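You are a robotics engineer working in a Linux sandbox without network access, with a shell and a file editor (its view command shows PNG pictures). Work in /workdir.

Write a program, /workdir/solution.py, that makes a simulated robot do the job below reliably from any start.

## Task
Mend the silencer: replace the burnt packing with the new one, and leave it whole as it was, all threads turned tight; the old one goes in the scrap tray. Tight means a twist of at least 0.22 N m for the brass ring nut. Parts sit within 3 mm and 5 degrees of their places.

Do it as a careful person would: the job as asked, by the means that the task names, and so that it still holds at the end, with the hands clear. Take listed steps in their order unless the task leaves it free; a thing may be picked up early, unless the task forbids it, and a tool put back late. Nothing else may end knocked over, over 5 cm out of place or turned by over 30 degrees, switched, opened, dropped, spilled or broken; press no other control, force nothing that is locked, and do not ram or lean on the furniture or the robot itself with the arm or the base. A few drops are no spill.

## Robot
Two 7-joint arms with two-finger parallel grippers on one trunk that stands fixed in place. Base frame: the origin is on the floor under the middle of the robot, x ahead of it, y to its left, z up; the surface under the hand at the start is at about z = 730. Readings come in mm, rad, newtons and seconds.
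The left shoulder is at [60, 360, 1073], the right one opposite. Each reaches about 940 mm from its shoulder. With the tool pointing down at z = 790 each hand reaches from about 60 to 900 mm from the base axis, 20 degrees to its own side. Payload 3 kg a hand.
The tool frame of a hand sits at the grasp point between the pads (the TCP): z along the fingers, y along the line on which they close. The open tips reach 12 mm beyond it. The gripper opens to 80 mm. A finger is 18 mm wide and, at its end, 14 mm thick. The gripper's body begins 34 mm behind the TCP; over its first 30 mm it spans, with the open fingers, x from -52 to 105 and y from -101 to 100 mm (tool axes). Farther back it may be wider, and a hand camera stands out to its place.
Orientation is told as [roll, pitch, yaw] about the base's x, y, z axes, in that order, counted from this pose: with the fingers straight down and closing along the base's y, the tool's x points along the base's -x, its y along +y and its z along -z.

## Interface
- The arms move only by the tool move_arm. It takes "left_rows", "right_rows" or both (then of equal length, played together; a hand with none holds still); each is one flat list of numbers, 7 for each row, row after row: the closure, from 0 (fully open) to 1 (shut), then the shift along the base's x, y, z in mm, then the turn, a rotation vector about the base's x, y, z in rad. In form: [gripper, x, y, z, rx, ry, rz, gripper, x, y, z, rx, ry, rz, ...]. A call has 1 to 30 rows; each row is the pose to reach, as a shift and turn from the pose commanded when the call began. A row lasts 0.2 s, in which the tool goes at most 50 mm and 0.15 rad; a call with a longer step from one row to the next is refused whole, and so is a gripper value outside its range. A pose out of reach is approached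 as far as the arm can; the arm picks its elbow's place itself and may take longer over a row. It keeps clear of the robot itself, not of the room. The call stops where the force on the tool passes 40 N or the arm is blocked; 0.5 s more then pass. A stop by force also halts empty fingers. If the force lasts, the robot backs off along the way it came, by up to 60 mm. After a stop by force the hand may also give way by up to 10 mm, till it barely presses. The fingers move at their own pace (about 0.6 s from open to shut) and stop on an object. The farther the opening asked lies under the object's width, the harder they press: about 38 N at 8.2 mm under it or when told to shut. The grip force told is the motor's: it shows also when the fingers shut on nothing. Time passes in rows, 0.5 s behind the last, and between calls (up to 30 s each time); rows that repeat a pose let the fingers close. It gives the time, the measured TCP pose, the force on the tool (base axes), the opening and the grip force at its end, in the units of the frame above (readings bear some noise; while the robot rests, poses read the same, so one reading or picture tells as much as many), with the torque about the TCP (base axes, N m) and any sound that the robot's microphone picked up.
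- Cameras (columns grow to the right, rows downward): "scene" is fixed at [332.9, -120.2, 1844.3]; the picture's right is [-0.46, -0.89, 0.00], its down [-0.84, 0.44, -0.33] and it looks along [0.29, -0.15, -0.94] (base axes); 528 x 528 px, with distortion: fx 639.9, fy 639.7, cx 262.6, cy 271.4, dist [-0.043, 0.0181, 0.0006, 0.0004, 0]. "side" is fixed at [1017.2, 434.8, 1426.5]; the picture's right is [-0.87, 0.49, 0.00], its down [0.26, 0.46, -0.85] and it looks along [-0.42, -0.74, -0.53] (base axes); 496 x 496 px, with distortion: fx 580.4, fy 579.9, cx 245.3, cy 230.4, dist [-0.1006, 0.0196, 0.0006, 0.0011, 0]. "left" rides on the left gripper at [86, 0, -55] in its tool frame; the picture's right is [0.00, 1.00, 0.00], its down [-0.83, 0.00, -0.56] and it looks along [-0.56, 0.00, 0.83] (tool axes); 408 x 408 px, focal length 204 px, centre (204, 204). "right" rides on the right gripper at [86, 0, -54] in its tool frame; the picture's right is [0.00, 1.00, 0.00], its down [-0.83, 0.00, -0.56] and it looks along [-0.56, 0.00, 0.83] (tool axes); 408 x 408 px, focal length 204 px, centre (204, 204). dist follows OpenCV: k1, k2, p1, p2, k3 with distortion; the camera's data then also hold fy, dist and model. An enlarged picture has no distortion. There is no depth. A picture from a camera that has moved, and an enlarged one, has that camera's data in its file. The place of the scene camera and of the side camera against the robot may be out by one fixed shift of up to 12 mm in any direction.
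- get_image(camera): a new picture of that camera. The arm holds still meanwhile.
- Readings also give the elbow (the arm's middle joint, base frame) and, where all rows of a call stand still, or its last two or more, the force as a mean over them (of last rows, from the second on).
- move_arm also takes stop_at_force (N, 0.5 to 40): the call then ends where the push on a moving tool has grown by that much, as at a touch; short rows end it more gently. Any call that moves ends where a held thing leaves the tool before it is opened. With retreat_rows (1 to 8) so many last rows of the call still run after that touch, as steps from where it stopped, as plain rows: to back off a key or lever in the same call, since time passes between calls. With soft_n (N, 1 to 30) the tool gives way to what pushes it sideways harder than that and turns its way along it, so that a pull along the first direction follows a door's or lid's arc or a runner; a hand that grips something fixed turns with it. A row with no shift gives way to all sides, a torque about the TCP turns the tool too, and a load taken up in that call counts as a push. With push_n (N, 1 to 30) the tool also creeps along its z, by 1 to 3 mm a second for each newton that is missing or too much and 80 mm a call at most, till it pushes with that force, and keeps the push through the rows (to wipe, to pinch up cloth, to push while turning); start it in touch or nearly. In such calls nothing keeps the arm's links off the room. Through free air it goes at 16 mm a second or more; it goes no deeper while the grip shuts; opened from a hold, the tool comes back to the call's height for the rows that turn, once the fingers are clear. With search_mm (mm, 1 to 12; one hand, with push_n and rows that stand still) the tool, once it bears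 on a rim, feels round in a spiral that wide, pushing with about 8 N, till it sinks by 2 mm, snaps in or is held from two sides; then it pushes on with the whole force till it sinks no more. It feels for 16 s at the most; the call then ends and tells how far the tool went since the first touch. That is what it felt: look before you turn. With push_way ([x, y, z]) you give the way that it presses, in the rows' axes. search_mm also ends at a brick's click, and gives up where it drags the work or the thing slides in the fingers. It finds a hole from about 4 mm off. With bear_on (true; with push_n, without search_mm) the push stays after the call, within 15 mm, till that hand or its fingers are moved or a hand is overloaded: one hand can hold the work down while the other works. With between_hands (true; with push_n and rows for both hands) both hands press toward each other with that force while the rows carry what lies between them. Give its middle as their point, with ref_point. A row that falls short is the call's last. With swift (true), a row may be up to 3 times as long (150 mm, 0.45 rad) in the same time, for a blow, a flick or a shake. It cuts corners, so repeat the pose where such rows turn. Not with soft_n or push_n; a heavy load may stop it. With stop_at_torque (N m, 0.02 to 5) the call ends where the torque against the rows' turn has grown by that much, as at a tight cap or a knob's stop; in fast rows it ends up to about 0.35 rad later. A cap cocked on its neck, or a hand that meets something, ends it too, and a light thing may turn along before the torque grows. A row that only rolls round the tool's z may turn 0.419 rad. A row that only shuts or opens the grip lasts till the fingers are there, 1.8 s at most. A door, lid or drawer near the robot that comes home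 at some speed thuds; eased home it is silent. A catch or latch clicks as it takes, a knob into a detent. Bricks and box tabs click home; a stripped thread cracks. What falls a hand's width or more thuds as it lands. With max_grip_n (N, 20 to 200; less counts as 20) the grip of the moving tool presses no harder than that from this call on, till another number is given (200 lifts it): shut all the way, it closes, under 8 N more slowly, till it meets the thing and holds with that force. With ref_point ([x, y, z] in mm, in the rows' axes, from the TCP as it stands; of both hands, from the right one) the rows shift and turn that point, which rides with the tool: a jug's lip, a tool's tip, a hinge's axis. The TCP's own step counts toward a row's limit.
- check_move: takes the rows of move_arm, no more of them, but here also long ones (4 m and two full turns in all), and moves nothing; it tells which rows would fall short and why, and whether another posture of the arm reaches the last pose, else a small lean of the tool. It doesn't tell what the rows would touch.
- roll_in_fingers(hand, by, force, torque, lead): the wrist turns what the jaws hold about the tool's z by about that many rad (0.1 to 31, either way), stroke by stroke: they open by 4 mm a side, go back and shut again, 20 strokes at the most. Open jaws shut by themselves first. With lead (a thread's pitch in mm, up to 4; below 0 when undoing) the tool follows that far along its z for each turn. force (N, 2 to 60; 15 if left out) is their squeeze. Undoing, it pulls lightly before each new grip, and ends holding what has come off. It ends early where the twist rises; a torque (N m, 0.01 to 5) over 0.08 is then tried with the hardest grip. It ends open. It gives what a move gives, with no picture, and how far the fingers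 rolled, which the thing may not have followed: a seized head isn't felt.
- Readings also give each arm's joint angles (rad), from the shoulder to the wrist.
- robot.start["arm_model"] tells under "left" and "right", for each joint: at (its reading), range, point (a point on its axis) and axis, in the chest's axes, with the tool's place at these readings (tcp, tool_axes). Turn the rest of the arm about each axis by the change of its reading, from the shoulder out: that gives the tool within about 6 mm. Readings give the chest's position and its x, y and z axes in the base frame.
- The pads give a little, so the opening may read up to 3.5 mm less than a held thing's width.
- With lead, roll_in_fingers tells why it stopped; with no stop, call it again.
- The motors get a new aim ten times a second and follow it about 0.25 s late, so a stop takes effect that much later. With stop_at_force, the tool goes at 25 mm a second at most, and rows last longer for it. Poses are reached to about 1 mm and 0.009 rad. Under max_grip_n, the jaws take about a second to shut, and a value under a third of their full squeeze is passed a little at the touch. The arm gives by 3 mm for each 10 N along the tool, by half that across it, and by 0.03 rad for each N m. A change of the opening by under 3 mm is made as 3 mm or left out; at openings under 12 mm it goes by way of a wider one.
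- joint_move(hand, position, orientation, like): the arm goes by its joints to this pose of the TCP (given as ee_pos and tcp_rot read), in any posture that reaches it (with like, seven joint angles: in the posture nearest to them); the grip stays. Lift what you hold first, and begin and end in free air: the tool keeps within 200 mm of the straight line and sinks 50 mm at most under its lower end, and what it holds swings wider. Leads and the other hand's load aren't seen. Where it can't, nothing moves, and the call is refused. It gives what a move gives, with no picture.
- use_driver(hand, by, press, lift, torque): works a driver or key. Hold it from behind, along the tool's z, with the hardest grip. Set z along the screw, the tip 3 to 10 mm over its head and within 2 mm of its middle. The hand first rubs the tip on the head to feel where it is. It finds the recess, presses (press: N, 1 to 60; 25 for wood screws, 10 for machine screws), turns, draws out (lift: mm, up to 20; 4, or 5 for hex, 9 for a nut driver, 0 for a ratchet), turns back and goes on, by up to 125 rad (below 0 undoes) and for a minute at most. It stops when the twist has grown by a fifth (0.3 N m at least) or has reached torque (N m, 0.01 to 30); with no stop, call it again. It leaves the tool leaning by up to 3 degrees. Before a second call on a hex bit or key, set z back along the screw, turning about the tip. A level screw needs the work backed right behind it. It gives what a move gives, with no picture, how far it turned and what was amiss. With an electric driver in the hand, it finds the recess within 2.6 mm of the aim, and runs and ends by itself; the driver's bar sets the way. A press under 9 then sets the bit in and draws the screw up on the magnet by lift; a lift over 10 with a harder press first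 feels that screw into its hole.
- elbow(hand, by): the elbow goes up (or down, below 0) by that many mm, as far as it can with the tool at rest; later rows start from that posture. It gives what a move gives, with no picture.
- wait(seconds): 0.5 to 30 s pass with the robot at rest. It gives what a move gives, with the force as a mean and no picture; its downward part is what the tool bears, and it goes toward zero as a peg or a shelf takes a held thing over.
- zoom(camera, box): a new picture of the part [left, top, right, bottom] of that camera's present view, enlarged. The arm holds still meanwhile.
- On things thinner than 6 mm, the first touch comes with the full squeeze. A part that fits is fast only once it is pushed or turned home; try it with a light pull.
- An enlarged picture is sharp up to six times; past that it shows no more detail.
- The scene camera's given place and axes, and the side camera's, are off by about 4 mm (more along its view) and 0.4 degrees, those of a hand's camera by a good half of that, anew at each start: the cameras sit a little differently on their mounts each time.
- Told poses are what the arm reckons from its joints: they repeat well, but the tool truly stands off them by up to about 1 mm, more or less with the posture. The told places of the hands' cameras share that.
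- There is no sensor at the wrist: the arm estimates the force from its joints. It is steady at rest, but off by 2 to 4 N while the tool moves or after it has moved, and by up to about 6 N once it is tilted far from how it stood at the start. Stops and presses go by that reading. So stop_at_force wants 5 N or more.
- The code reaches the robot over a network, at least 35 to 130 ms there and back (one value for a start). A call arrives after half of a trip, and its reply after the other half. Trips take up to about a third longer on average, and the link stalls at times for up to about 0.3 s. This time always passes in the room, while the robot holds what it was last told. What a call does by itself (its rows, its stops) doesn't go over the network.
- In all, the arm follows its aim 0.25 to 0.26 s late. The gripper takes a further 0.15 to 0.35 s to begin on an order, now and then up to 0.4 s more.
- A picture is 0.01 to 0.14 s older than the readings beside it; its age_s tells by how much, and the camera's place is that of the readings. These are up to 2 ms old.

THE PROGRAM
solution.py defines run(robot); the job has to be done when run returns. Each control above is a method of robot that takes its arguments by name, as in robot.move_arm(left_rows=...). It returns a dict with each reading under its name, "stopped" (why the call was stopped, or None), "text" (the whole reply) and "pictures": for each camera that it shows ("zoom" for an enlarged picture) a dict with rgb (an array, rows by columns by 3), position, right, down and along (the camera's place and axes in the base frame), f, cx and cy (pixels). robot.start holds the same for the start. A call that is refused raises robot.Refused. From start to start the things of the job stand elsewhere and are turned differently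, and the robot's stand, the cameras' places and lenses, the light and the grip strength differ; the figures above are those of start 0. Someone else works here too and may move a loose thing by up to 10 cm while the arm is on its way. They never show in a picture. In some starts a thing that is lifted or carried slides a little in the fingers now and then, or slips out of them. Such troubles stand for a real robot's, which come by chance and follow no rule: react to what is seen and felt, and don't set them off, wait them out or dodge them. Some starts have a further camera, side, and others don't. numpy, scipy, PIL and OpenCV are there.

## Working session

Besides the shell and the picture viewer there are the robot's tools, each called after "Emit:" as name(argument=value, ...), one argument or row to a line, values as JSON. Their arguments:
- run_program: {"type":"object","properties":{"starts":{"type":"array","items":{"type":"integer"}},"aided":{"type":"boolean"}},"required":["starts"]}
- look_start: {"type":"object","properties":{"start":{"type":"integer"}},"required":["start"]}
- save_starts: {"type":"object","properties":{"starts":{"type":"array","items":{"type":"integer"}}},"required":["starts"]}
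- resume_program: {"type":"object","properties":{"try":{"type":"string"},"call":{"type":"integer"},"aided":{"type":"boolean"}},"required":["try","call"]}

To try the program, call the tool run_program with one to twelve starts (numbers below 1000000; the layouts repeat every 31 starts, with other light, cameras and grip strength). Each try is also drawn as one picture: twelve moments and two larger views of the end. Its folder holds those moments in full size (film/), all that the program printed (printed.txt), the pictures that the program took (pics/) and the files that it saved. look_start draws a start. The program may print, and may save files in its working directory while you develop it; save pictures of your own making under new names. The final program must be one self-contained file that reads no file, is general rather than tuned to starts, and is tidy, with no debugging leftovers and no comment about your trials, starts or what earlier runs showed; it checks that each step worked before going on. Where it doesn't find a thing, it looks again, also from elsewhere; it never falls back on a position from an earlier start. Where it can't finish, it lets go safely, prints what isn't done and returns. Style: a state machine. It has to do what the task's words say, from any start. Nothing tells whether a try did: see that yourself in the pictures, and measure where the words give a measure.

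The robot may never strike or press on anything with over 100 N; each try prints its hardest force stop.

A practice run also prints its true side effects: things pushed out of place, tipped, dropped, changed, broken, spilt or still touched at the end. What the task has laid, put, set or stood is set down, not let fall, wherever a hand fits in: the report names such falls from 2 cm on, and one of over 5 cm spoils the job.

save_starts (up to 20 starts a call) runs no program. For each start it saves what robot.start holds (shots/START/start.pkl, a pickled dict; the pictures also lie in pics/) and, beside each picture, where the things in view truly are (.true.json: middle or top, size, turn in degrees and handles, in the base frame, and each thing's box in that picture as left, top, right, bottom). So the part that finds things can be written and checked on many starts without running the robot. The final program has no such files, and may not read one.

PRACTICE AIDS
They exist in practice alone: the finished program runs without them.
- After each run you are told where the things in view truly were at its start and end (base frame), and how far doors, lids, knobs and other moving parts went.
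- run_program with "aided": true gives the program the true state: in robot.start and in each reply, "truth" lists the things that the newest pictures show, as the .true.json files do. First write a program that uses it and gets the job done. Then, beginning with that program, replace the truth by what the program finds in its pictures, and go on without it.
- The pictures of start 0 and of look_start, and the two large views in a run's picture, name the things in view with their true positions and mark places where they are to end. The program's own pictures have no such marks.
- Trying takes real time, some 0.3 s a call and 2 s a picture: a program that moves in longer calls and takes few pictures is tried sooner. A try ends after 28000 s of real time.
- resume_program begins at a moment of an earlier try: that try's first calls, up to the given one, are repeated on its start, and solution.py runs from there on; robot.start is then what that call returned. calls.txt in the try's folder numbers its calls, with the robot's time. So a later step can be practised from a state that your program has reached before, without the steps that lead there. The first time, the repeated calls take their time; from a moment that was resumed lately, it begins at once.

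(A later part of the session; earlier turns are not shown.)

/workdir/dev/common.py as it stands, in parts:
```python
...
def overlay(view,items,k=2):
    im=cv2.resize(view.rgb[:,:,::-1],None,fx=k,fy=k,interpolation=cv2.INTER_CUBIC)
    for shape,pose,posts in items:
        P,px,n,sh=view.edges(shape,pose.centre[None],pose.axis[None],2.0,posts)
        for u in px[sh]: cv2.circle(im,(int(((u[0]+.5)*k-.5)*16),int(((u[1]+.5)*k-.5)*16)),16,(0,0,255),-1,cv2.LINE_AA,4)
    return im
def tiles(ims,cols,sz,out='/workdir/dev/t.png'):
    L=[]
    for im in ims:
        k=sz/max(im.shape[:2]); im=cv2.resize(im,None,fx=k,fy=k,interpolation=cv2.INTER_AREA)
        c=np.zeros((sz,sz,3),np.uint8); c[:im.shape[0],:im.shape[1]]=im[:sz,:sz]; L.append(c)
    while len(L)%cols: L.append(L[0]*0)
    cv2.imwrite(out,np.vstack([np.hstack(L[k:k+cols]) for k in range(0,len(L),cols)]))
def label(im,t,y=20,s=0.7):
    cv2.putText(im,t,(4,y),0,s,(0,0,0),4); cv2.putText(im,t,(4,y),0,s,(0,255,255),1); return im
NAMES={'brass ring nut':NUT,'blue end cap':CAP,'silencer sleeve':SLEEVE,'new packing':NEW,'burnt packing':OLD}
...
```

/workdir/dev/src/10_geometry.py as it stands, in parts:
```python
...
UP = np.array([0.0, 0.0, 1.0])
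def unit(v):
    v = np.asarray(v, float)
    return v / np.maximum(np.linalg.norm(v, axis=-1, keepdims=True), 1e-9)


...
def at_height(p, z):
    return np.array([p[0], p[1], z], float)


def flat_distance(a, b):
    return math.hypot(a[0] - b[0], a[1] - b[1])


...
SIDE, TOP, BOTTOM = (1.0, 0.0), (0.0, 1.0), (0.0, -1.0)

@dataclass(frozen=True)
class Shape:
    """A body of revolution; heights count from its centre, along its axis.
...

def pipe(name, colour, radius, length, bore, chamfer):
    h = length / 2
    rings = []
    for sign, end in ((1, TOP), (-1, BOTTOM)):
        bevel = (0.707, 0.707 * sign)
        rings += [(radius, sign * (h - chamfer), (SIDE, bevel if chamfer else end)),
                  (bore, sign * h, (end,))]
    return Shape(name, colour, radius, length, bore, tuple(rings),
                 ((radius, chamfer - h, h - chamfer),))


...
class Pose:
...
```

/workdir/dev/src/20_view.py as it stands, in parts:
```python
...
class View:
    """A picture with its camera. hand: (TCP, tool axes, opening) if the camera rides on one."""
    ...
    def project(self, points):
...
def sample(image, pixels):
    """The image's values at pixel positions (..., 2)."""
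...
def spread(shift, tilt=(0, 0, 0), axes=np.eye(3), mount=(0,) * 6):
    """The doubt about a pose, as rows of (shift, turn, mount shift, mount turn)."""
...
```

View /workdir/start0/pics/000_scene.png

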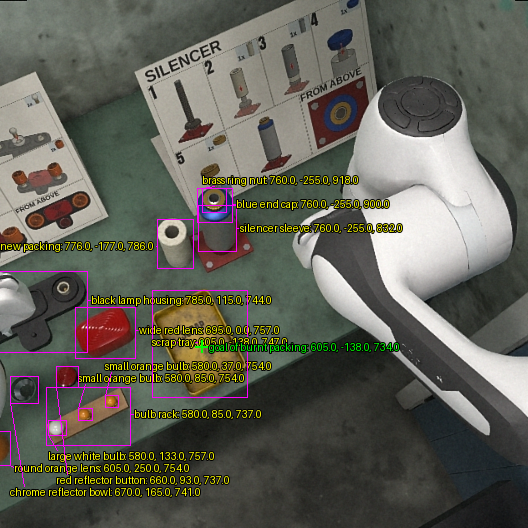

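```bash
cd /workdir; python3 - <<'E'
import pickle,cv2,numpy as np,sys
sys.path.insert(0,'dev')
from common import tiles,label
ims=[]
for s in range(0,12):
    d=pickle.load(open(f'shots/{s}/start.pkl','rb'))
    ims.append(label(d['pictures']['scene']['rgb'][:,:,::-1].copy(),str(s)))
tiles(ims,4,480)
print(d.keys())
E
cat shots/0/pics/*scene*.true.json | python3 -c "
import json,sys
d=json.load(sys.stdin)
for t in (d if isinstance(d,list) else d.get('things',d)): print(t)
"
```

```text
dict_keys(['stopped', 'text', 't', 'left_ee_pos', 'left_tcp_rot', 'left_wrist_force', 'left_wrist_torque', 'left_width', 'left_finger_force', 'left_joint angles', 'left_elbow', 'right_ee_pos', 'right_tcp_rot', 'right_wrist_force', 'right_wrist_torque', 'right_width', 'right_finger_force', 'right_joint angles', 'right_elbow', 'chest position', 'chest axes', 'pictures', 'arm_model'])
{'name': 'new packing', 'centre': [776.0, -177.0, 786.0], 'size': [50.0, 50.0, 112.0], 'yaw': -21.0, 'tilt': 0, 'foot_top_z': [730.0, 842.0], 'box': [157, 219, 193, 268]}
{'name': 'silencer sleeve', 'centre': [760.0, -255.0, 832.0], 'size': [57.0, 57.0, 130.0], 'yaw': -90.0, 'tilt': 0, 'foot_top_z': [767.0, 897.0], 'box': [198, 205, 236, 251]}
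{'name': 'blue end cap', 'centre': [760.0, -255.0, 900.0], 'size': [57.0, 57.0, 22.0], 'yaw': -90.0, 'tilt': 0, 'foot_top_z': [889.0, 911.0], 'box': [197, 188, 232, 222]}
{'name': 'brass ring nut', 'centre': [760.0, -255.0, 918.0], 'size': [36.0, 36.0, 14.0], 'yaw': -90.0, 'tilt': 0, 'foot_top_z': [911.0, 925.0], 'box': [202, 188, 226, 212]}
{'name': 'scrap tray', 'top': [605.0, -138.0, 734.0], 'size': [100.0, 150.0], 'yaw': -90.0}
{'name': 'large white bulb', 'centre': [580.0, 133.0, 757.0], 'size': [25.0, 25.0, 46.0], 'yaw': -90.0, 'tilt': 0, 'foot_top_z': [734.0, 780.0], 'box': [48, 420, 66, 435]}
{'name': 'small orange bulb', 'centre': [580.0, 85.0, 754.0], 'size': [19.0, 19.0, 40.0], 'yaw': -90.0, 'tilt': 0, 'foot_top_z': [734.0, 774.0], 'box': [78, 408, 92, 420]}
{'name': 'small orange bulb', 'centre': [580.0, 37.0, 754.0], 'size': [19.0, 19.0, 40.0], 'yaw': -90.0, 'tilt': 0, 'foot_top_z': [734.0, 774.0], 'box': [105, 395, 118, 407]}
{'name': 'wide red lens', 'centre': [695.0, 0.0, 757.0], 'size': [92.0, 58.0, 54.0], 'yaw': -90.0, 'tilt': 0, 'foot_top_z': [730.0, 783.0], 'box': [75, 307, 135, 358]}
{'name': 'round orange lens', 'centre': [605.0, 250.0, 754.0], 'size': [54.0, 54.0, 48.0], 'yaw': -90.0, 'tilt': 0, 'foot_top_z': [730.0, 777.0], 'box': [-10, 431, 10, 465]}
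{'name': 'red reflector button', 'centre': [660.0, 93.0, 737.0], 'size': [36.0, 36.0, 13.0], 'yaw': -90.0, 'tilt': 0, 'foot_top_z': [730.0, 743.0], 'box': [56, 366, 78, 387]}
{'name': 'bulb rack', 'centre': [580.0, 85.0, 737.0], 'size': [136.0, 36.0, 14.0], 'yaw': -90.0, 'tilt': 0, 'foot_top_z': [730.0, 744.0], 'box': [46, 387, 130, 445]}
{'name': 'chrome reflector bowl', 'centre': [670.0, 165.0, 741.0], 'size': [45.0, 45.0, 22.0], 'yaw': -90.0, 'tilt': 0, 'foot_top_z': [730.0, 752.0], 'box': [10, 376, 38, 403]}
{'name': 'round orange lens', 'centre': [705.0, 250.0, 754.0], 'size': [54.0, 54.0, 48.0], 'yaw': -90.0, 'tilt': 0, 'foot_top_z': [730.0, 777.0]}
{'name': 'black lamp housing', 'centre': [785.0, 115.0, 744.0], 'size': [226.0, 111.0, 29.0], 'yaw': -90.0, 'tilt': 0, 'foot_top_z': [730.0, 759.0], 'box': [-10, 271, 87, 352]}
{'name': 'scrap tray', 'centre': [605.0, -138.0, 747.0], 'size': [110.0, 160.0, 35.0], 'yaw': -90.0, 'tilt': 0, 'foot_top_z': [730.0, 765.0], 'box': [152, 290, 247, 397]}
```

View /workdir/dev/t.png

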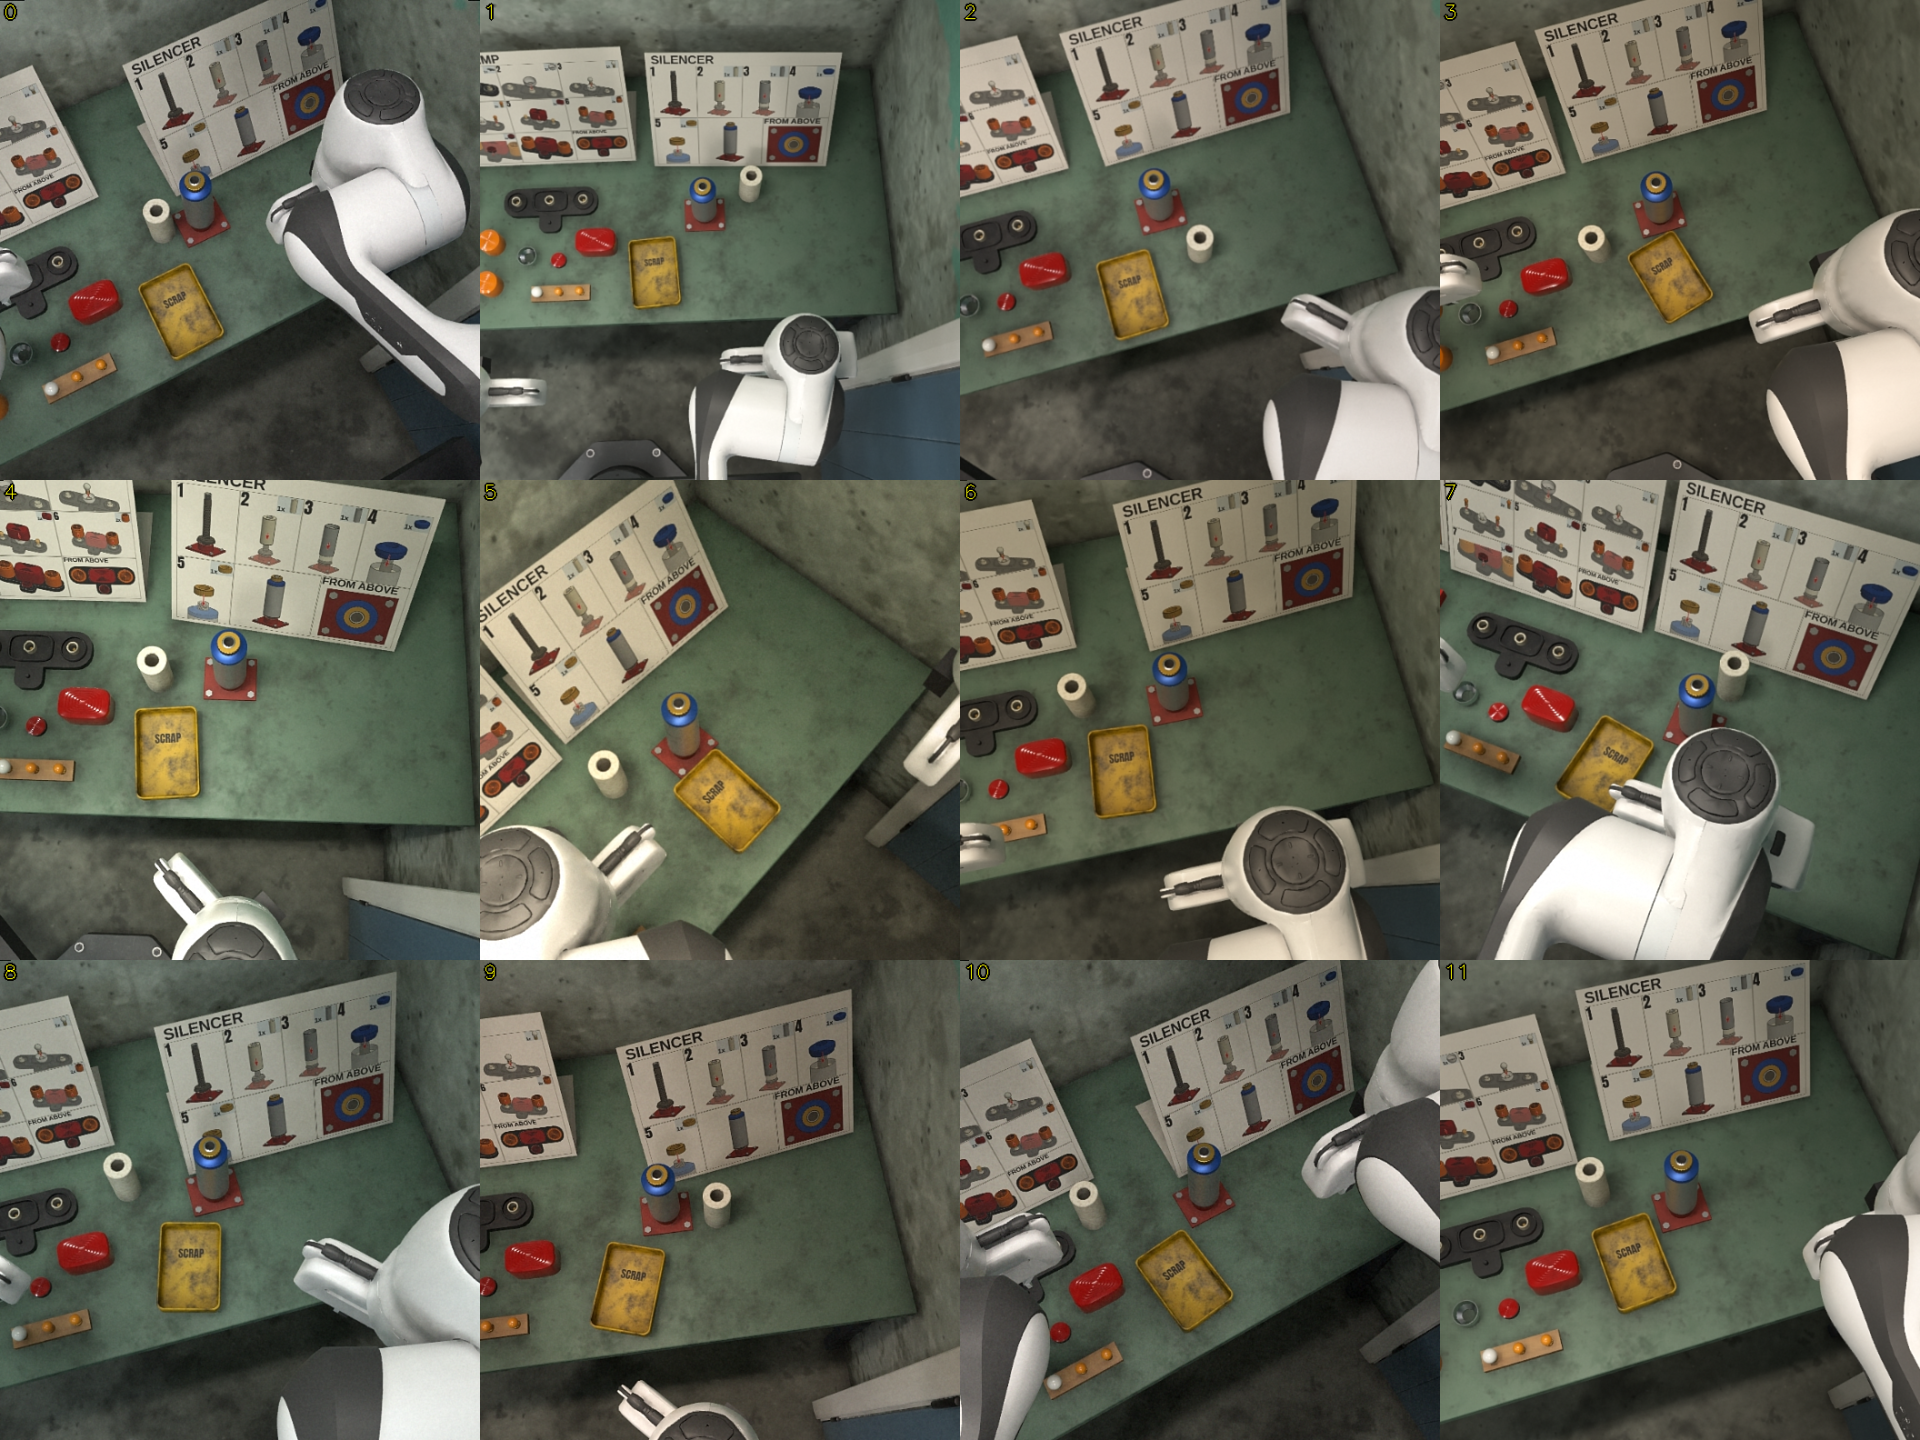

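```bash
cd /workdir/dev; python3 - <<'E'
from common import *
L=pickle.load(open(f'/workdir/runs/010_start16/shots.pkl','rb'))
print([l['tag'] for l in L])
ims=[label(cv2.resize(l['pic']['rgb'][:,:,::-1],None,fx=1,fy=1),l['tag'],s=0.5) for l in L]
tiles(ims[:30],6,330)
E
```

```text
['survey', 'stack', 'held0 brass ring nut', 'held1 brass ring nut', 'held2 brass ring nut', 'down', 'left', 'above blue end cap', 'near blue end cap', 'held0 blue end cap', 'held1 blue end cap', 'held2 blue end cap', 'down', 'left', 'above silencer sleeve', 'near silencer sleeve', 'held0 silencer sleeve', 'held1 silencer sleeve', 'held2 silencer sleeve', 'down', 'left', 'above burnt packing', 'near burnt packing', 'held0 burnt packing', 'held1 burnt packing', 'held2 burnt packing', 'down', 'left', 'above new packing', 'near new packing', 'held0 new packing', 'held1 new packing', 'held2 new packing', 'down', 'left', 'above silencer sleeve', 'near silencer sleeve', 'held0 silencer sleeve', 'held1 silencer sleeve', 'held2 silencer sleeve', 'down', 'left', 'above blue end cap', 'near blue end cap', 'held0 blue end cap', 'held1 blue end cap', 'held2 blue end cap', 'down', 'left', 'above brass ring nut', 'near brass ring nut', 'held0 brass ring nut', 'held1 brass ring nut', 'held2 brass ring nut', 'down', 'left']
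```

View /workdir/dev/t.png

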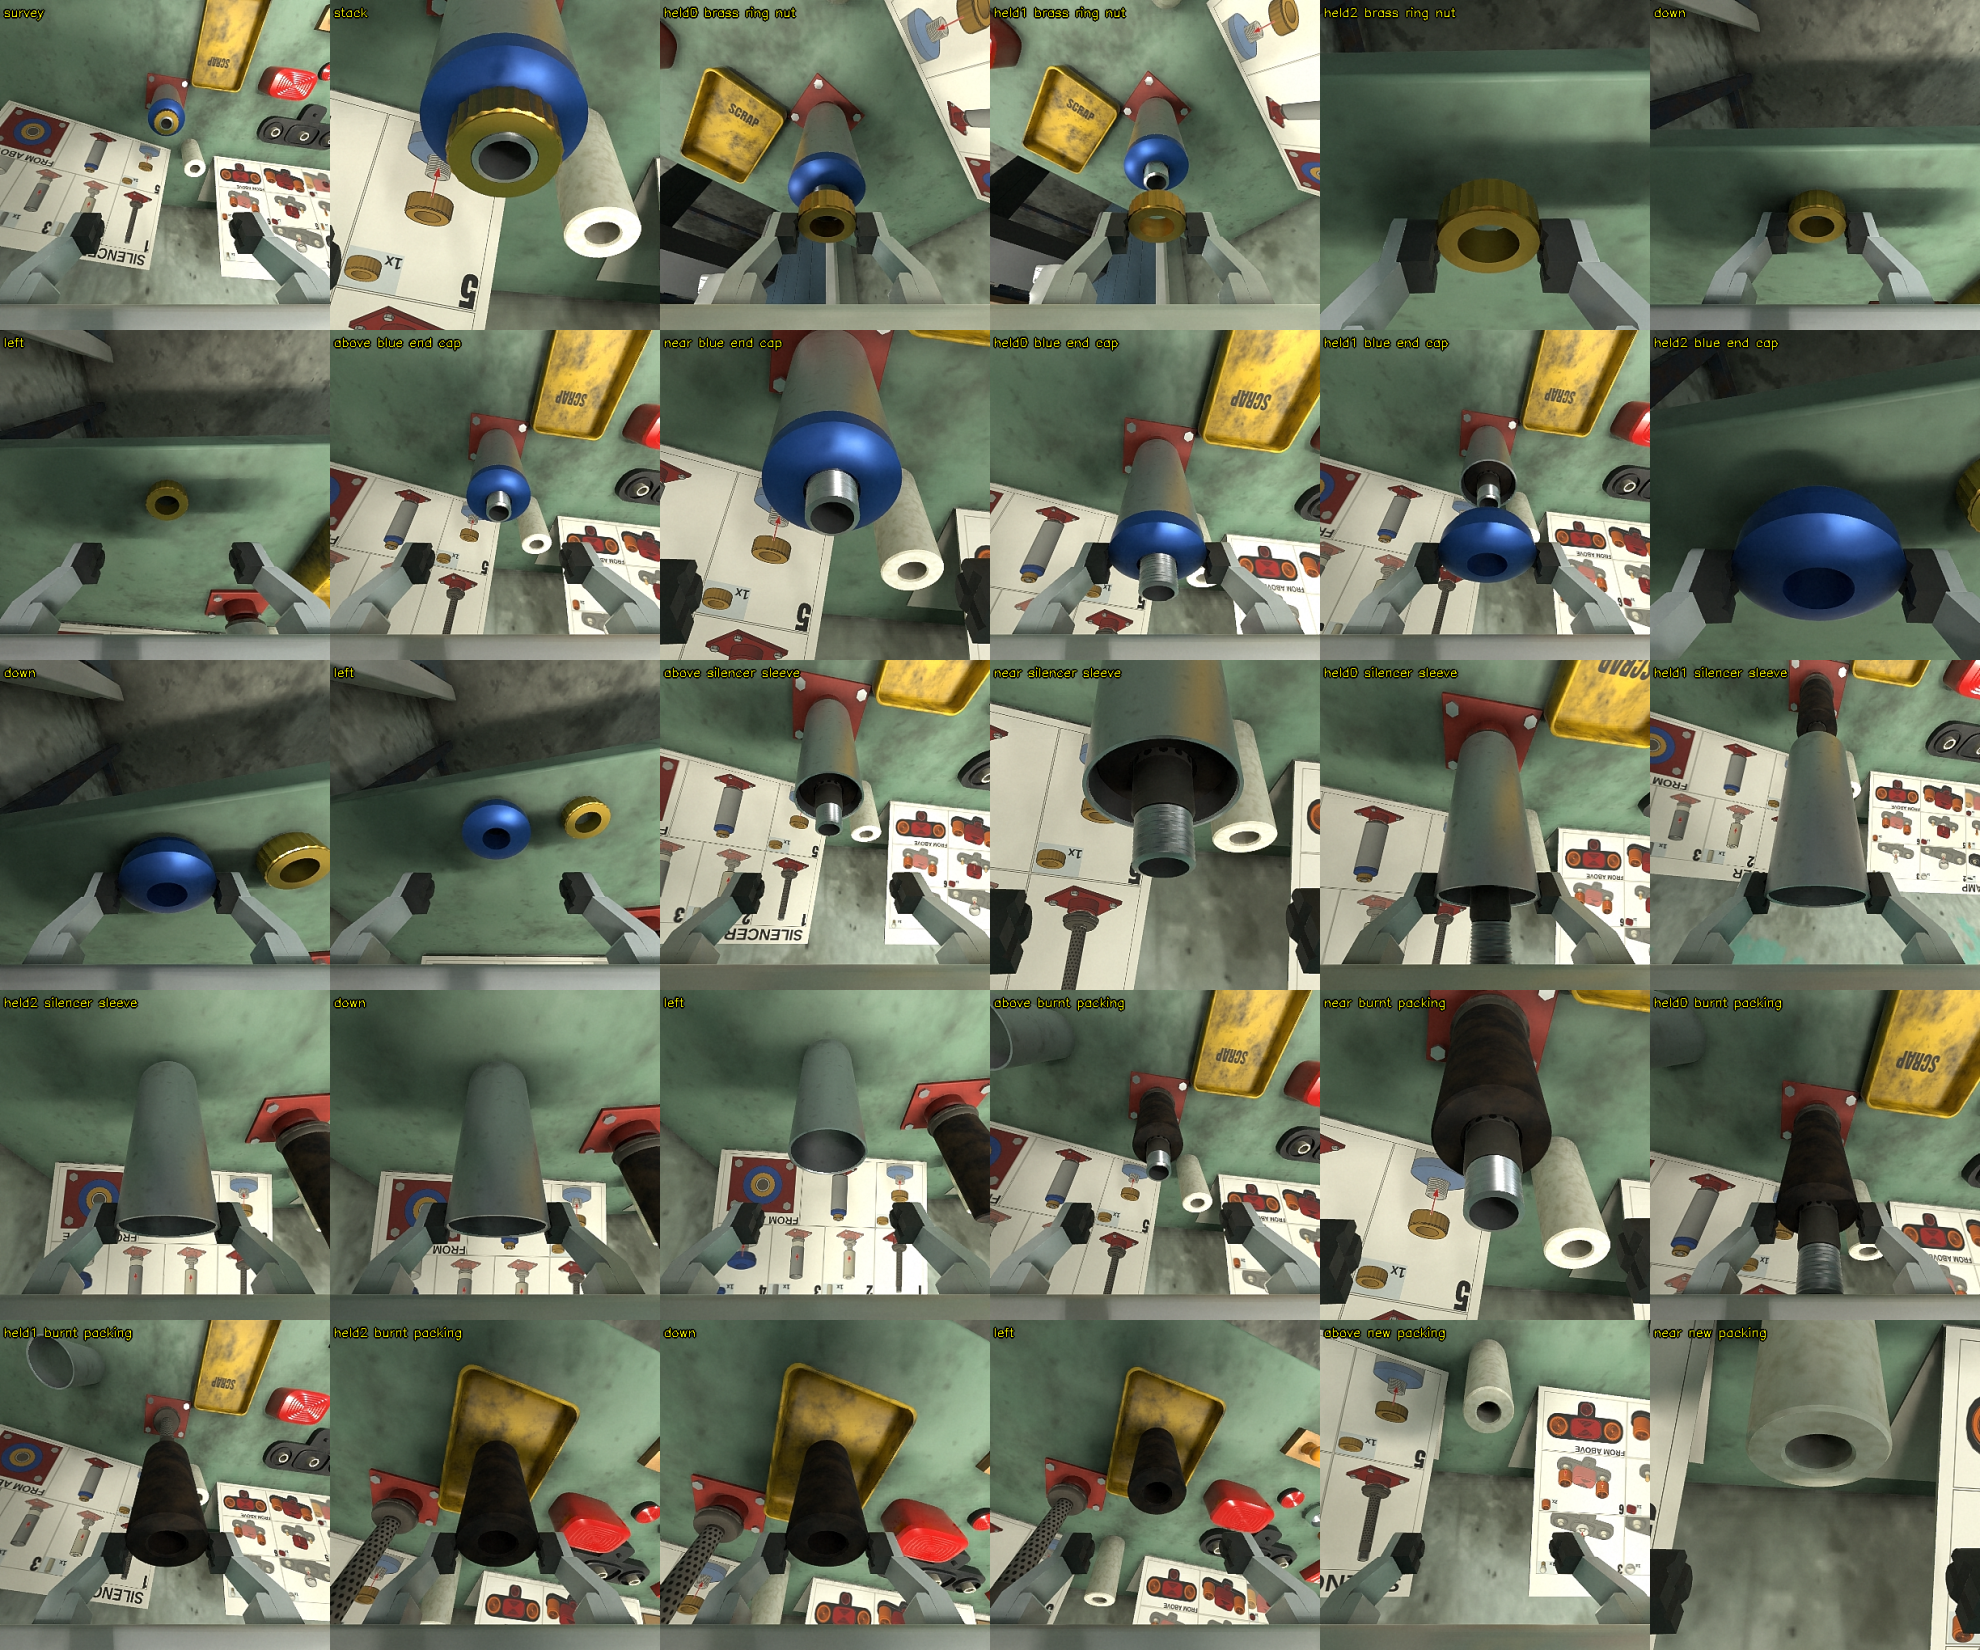

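```bash
cd /workdir/dev; cat > t2.py <<'E'
from common import *
import pickle
# calibrate mount per start with truth, then accumulate (r,h) edge maps
def truthpose(l,name):
    t=[t for t in l['truth'] if t['name']==name and 'centre' in t]
    return (np.array(t[0]['centre'],float),t[0]['tilt']) if t else (None,None)
acc={}
for s in (1,2,9,16,17,27):
    L=pickle.load(open(f'/workdir/runs/010_start{s}/shots.pkl','rb'))
    c,_=truthpose(L[0],'brass ring nut'); c=at_height(c,0)
    V={l['tag']:l for l in L[::-1]}
    sights=[]
    def vw(l): return View(l['pic'],(l['p'],l['R'],l['w']))
    SL=Shape('s','steel',28.5,130,27,((28.5,65,(SIDE,TOP)),),((28.5,-65,65),))
    NU=Shape('s','steel',28.5,130,27,((17.6,7,(SIDE,TOP)),),((17.7,-7,7),))
    for tag,sh,z in (('survey',NU,918),('stack',NU,918),('stack',SL,832),('survey',SL,832),('above blue end cap',SL,832),('near blue end cap',SL,832),('held0 blue end cap',SL,832),('held1 blue end cap',SL,832),('above silencer sleeve',SL,832),('near silencer sleeve',SL,832),('held0 silencer sleeve',SL,832),('held0 brass ring nut',SL,832),('held1 brass ring nut',SL,832)):
        if tag in V:
            if sh is SL and tag in('stack','survey','above blue end cap','near blue end cap','held0 blue end cap','held0 brass ring nut','held1 brass ring nut'): sh=Shape('s','steel',28.5,130,27,((28.5,65,(SIDE,)),),((28.5,-65,65),))
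            sights.append((vw(V[tag]),sh,z-880,()))
    f=fit(sights,Pose(at_height(c,880)),spread((0.7,0.7,0.3),mount=(2,2,2,.005,.005,.005)))
    print(s,(f.pose.centre-at_height(c,880)).round(1),f.mount[:3].round(1),(f.mount[3:]*57.3).round(2),round(f.support,2))
    for l in L:
        if not l['tag'].startswith(('near','stack','held0')): continue
        name=l['tag'].split(' ',1)[1] if ' ' in l['tag'] else 'brass ring nut'
        cc,tilt=truthpose(l,name)
        if tilt>0: continue
        if flat_distance(cc,c)<2: cc=cc+f.pose.centre-at_height(c,880)
        v=View(l['pic'],(l['p'],l['R'],l['w']),f.mount)
        sh=NAMES[name]
        rs=np.arange(6,32,0.15); hs=np.arange(sh.length/2-26,sh.length/2+5,0.15)
        if name=='blue end cap' or 1:
            e1=unit(at_height(v.eye-cc,0)); e2=np.cross(UP,e1)
            M=np.zeros((len(hs),len(rs)))
            ang=np.linspace(-1.5,1.5,40)
            g=cv2.GaussianBlur(v.tones,(0,0),0.8); gx=cv2.Sobel(g,-1,1,0)/8; gy=cv2.Sobel(g,-1,0,1)/8
            for a in ang:
                out=math.cos(a)*e1+math.sin(a)*e2; tg=np.cross(UP,out)
                P=cc+rs[None,:,None]*out+hs[:,None,None]*UP
                px=v.project(P); al=unit(v.project(P+0.2*tg)-px)
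                d=np.linalg.norm(sample(gx,px)*-al[...,1:]+sample(gy,px)*al[...,:1],axis=-1)
                M+=d/(d+0.03)
            acc.setdefault(name,[]).append((M/len(ang),rs,hs))
ims=[]
for n,Ms in acc.items():
    M=np.mean([m[0] for m in Ms],0); rs,hs=Ms[0][1:]
    im=cv2.applyColorMap((255*(M-M.min())/(M.max()-M.min())).astype(np.uint8)[::-1],cv2.COLORMAP_INFERNO); im=cv2.resize(im,None,fx=4,fy=4)
    mx=ndimage.maximum_filter(M,9); 
    pk=sorted([(M[i,j],rs[j],hs[i]) for i,j in zip(*np.nonzero(M==mx))],reverse=True)[:9]
    print(n,len(Ms),[tuple(np.round(p,2).tolist()) for p in pk])
    ims.append(label(im,n))
tiles(ims,3,650)
E
python3 t2.py
```

```text
1 [-0.  -1.8 -0.3] [2.2 0.8 0.1] [ 0.02 -0.4  -0.22] 0.83
2 [0.1 0.6 0.2] [ 1.   0.4 -1.1] [ 0.02 -0.33 -0.13] 0.78
9 [ 0.3  0.3 -0. ] [-1.1  2.8 -1.8] [ 0.13 -0.01 -0.06] 0.91
16 [-0.9  0.8 -0. ] [ 0.7  0.4 -0.2] [ 0.25 -0.39  0.61] 0.83
17 [ 0.1 -1.1  0.1] [ 2.2  0.1 -0.8] [-0.03 -0.87 -0.08] 0.82
27 [ 1.3 -0.1 -0.1] [ 2.7  0.9 -1.9] [ 0.02 -0.55 -0.02] 0.85
brass ring nut 14 [(0.8, 10.05, 6.5), (0.79, 18.0, -5.8), (0.77, 17.85, 5.6), (0.76, 16.65, -8.05), (0.67, 12.6, -15.55), (0.65, 10.05, -19.0), (0.64, 6.0, 3.35), (0.64, 7.95, 8.6), (0.59, 9.75, 11.15)]
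blue end cap 16 [(0.83, 10.35, 10.05), (0.77, 28.5, -3.45), (0.75, 28.65, 5.55), (0.5, 19.05, -15.0), (0.43, 27.9, 15.6), (0.43, 8.4, 15.6), (0.42, 25.8, 15.9), (0.42, 19.05, -5.55), (0.42, 21.15, -3.3)]
silencer sleeve 15 [(0.77, 27.45, 64.8), (0.58, 11.25, 59.85), (0.57, 21.15, 62.7), (0.57, 20.25, 62.4), (0.56, 17.1, 61.5), (0.56, 16.2, 61.2), (0.56, 18.75, 61.95), (0.56, 23.55, 63.45), (0.54, 26.55, 69.6)]
burnt packing 8 [(0.76, 11.7, 56.55), (0.74, 11.55, 54.9), (0.72, 12.75, 56.1), (0.68, 25.35, 54.3), (0.59, 25.5, 46.8), (0.59, 25.5, 49.05), (0.59, 25.5, 30.3), (0.58, 25.5, 33.45), (0.57, 25.5, 43.95)]
new packing 7 [(0.69, 11.1, 54.75), (0.62, 8.85, 52.5), (0.54, 6.0, 54.15), (0.51, 7.5, 54.0), (0.51, 9.75, 57.15), (0.51, 25.35, 55.5), (0.5, 8.55, 57.45), (0.5, 7.2, 56.7), (0.49, 6.0, 50.25)]
```

View /workdir/dev/t.png

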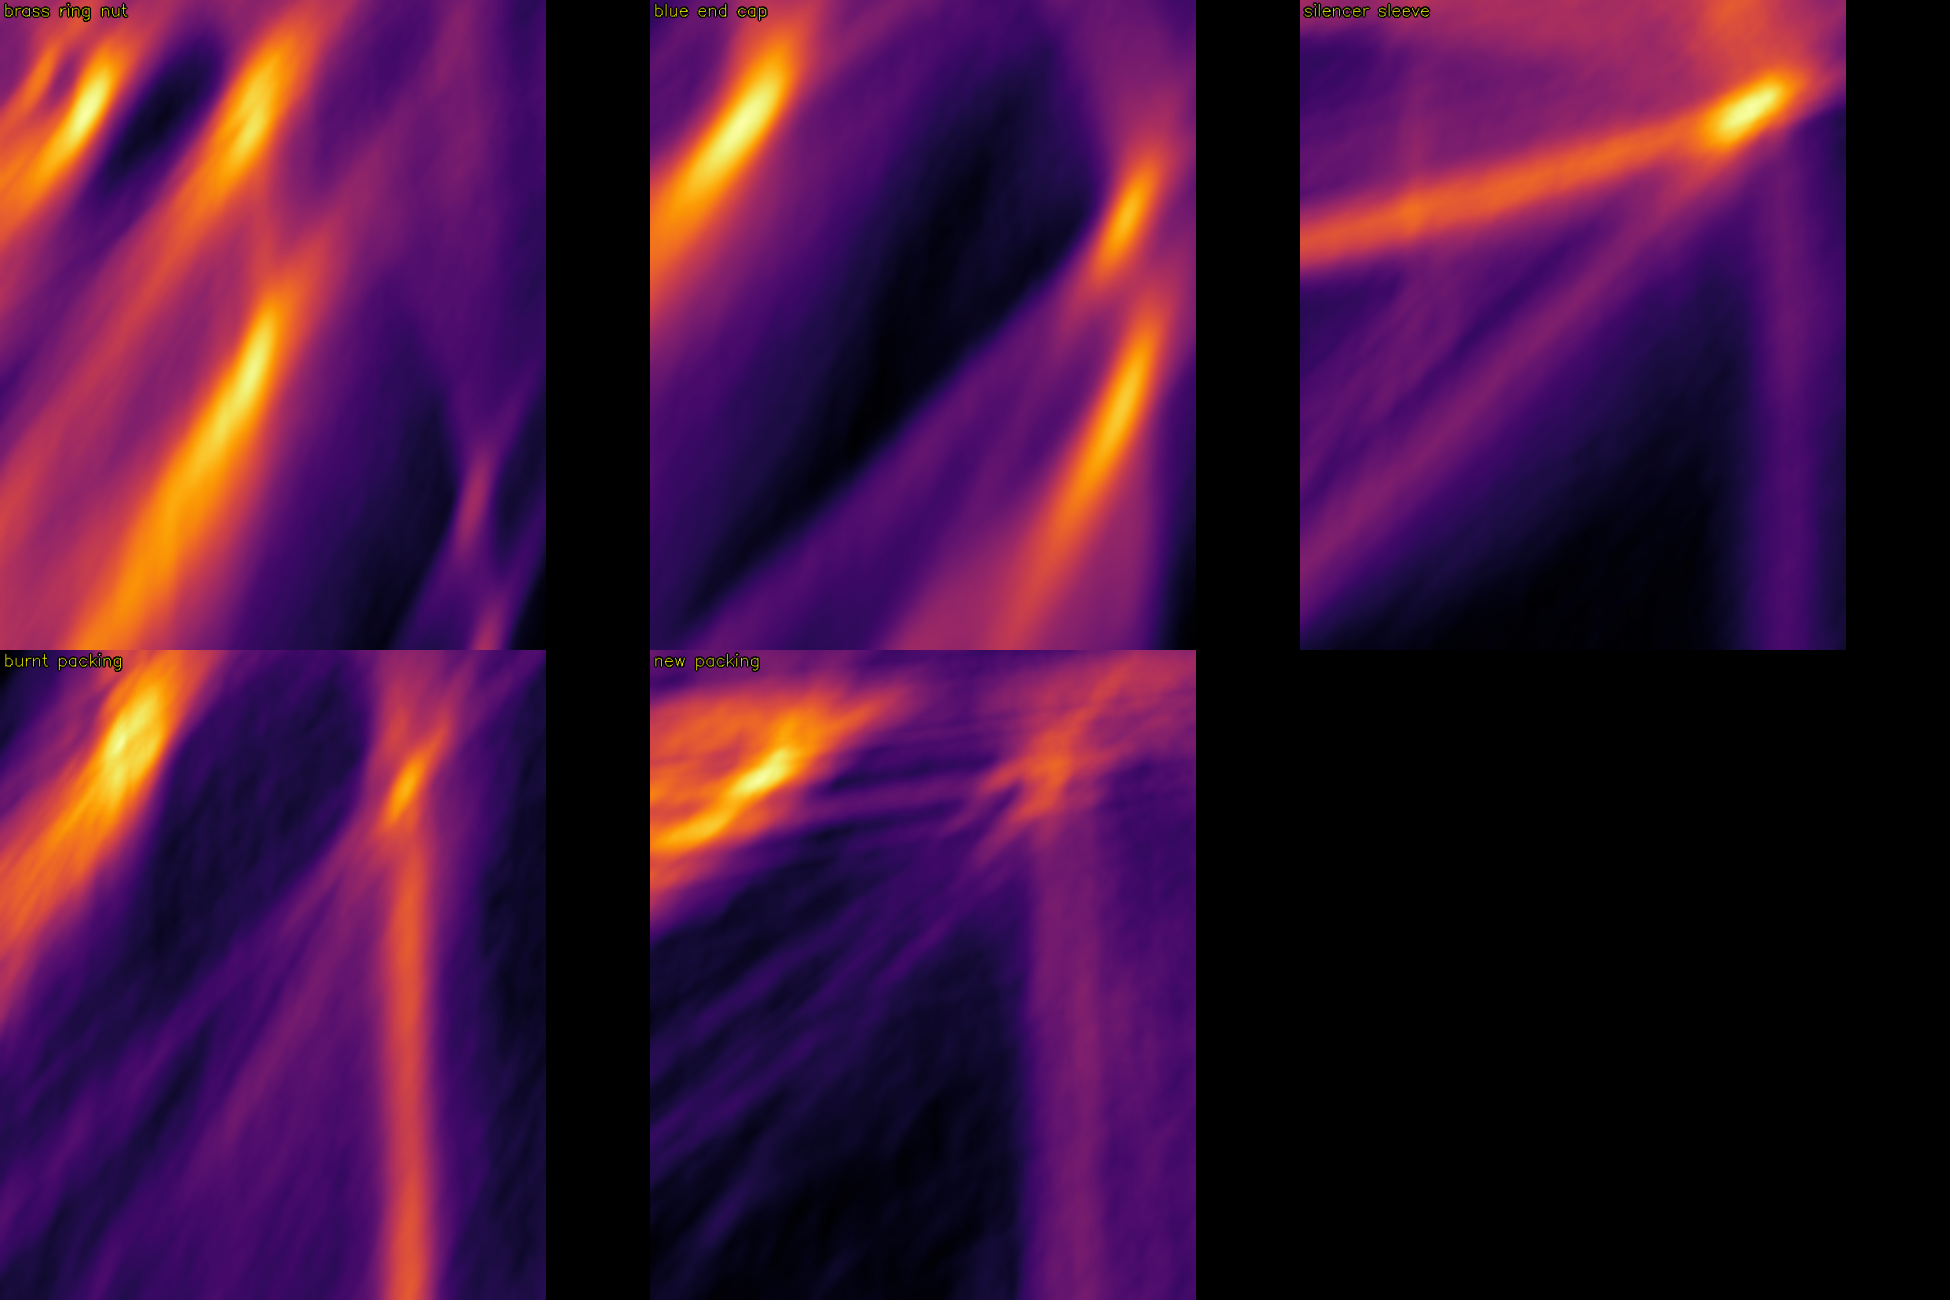

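```bash
cd /workdir/dev; python3 - <<'E'
import re
s=open('src/10_geometry.py').read()
a=s.index('def pipe(');b=s.index('@dataclass\nclass Pose')
s=s[:a]+'''def pipe(name, colour, radius, length, bore, chamfer=0.0, funnel=0.0):
    """A pipe whose ends are alike; chamfer and funnel are its outer and inner bevels."""
    h = length / 2
    rings = []
    for sign, end in ((1, TOP), (-1, BOTTOM)):
        bevel = (0.707, 0.707 * sign)
        rings += [(radius, sign * (h - chamfer), (SIDE, bevel if chamfer else end)),
                  (bore + funnel, sign * h, (end,))]
        if chamfer:
            rings.append((radius - chamfer, sign * h, (end, bevel)))
        if funnel:
            rings.append((bore, sign * (h - funnel), ((-0.707, 0.707 * sign),)))
    return Shape(name, colour, radius, length, bore, tuple(rings),
                 ((radius, chamfer - h, h - chamfer),))


CONE = (0.27, 0.96)
NUT = pipe("brass ring nut", "brass", 17.9, 14.0, 10.1, 1.2)
SLEEVE = pipe("sleeve", "steel", 28.5, 130.0, 27.0)
NEW = pipe("new packing", "white", 25.0, 112.0, 11.2, 1.5, 1.5)
OLD = pipe("burnt packing", "black", 25.0, 112.0, 11.2, 1.5, 1.5)
CAP = Shape("blue end cap", "blue", 28.5, 22.0, 10.6,
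            ((28.5, 6.0, (SIDE, CONE)), (28.5, -3.0, (SIDE, BOTTOM)), (10.6, 11.0, (TOP,)),
             (26.0, -11.0, (BOTTOM,)), (10.6, -11.0, (BOTTOM,))),
            ((28.5, -3.0, 6.0),))
TIP = Shape("threaded end", "steel", 10.0, 16.0, 8.0,
            ((8.0, 8.0, (TOP,)),), ((10.0, -8.0, 6.5),))


'''+s[b:]
open('src/10_geometry.py','w').write(s)
E
cat > t1.py <<'E'
from common import *
ims=[]
for s in (16,):
    L=pickle.load(open(f'/workdir/runs/010_start{s}/shots.pkl','rb'))
    for l in L:
        if not l['tag'].startswith(('near','held2')): continue
        name=l['tag'].split(' ',1)[1]; sh=NAMES[name]
        t=[t for t in l['truth'] if t['name']==name][0]
        v=View(l['pic'],(l['p'],l['R'],l['w']))
        c=np.array(t['centre']); t0=time.time()
        f=fit([(v,sh,0,())],Pose(c+[2,-2,1]),spread((3,3,3),(0.02,0.02,0)))
        print(s,l['tag'][:22].ljust(22),(l['R'].T@(f.pose.centre-c)).round(1),(l['R'].T@np.cross(UP,f.pose.axis)*57.3).round(1),round(f.support,2),f.count,round(time.time()-t0,2))
        ims.append(label(overlay(v,[(sh,f.pose,())]),l['tag']))
tiles([ims[i] for i in (0,1,2,3,7,9,11,12,13)],3,660)
E
python3 t1.py
```

```text
16 held2 brass ring nut   [1.2 1.6 0.7] [ 0.1 -0.3  0. ] 0.96 117 0.06
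16 near blue end cap      [1.3 2.4 0.8] [-0.2  0.1  0. ] 0.93 164 0.09
16 held2 blue end cap     [1.3 1.6 1. ] [-0.5  0.9  0. ] 0.72 145 0.07
16 near silencer sleeve   [3.  1.7 1.9] [-0.1  1.4  0. ] 0.81 238 0.13
16 held2 silencer sleeve  [1.1 1.6 0.4] [-0.3  0.9  0.1] 0.9 304 0.16
16 near burnt packing     [2.3 1.5 0.1] [-0.1  0.   0. ] 0.79 351 0.21
16 held2 burnt packing    [1.8 2.2 0.3] [-0.1 -0.3  0. ] 0.91 295 0.17
16 near new packing       [ 2.7  1.7 -1.4] [-0.1 -0.2  0. ] 0.94 249 0.15
16 held2 new packing      [1.5 2.1 0.7] [ 0.3  0.4 -0.1] 0.86 289 0.18
16 near silencer sleeve   [2.8 2.1 1. ] [-0.1  1.6  0. ] 0.87 238 0.15
16 held2 silencer sleeve  [ 1.7  1.9 -0.1] [-0.6  0.3  0.2] 0.84 306 0.19
16 near blue end cap      [ 1.1  1.6 -0.3] [-0.1  0.2 -0. ] 0.79 164 0.1
16 held2 blue end cap     [0.8 1.8 0.5] [-0.2  0.2  0. ] 0.67 145 0.07
16 near brass ring nut    [1.1 1.7 0.6] [-0.  -0.2  0. ] 0.9 169 0.06
16 held2 brass ring nut   [2.1 1.5 1.1] [-0.6 -0.4 -0. ] 1.0 114 0.04
```

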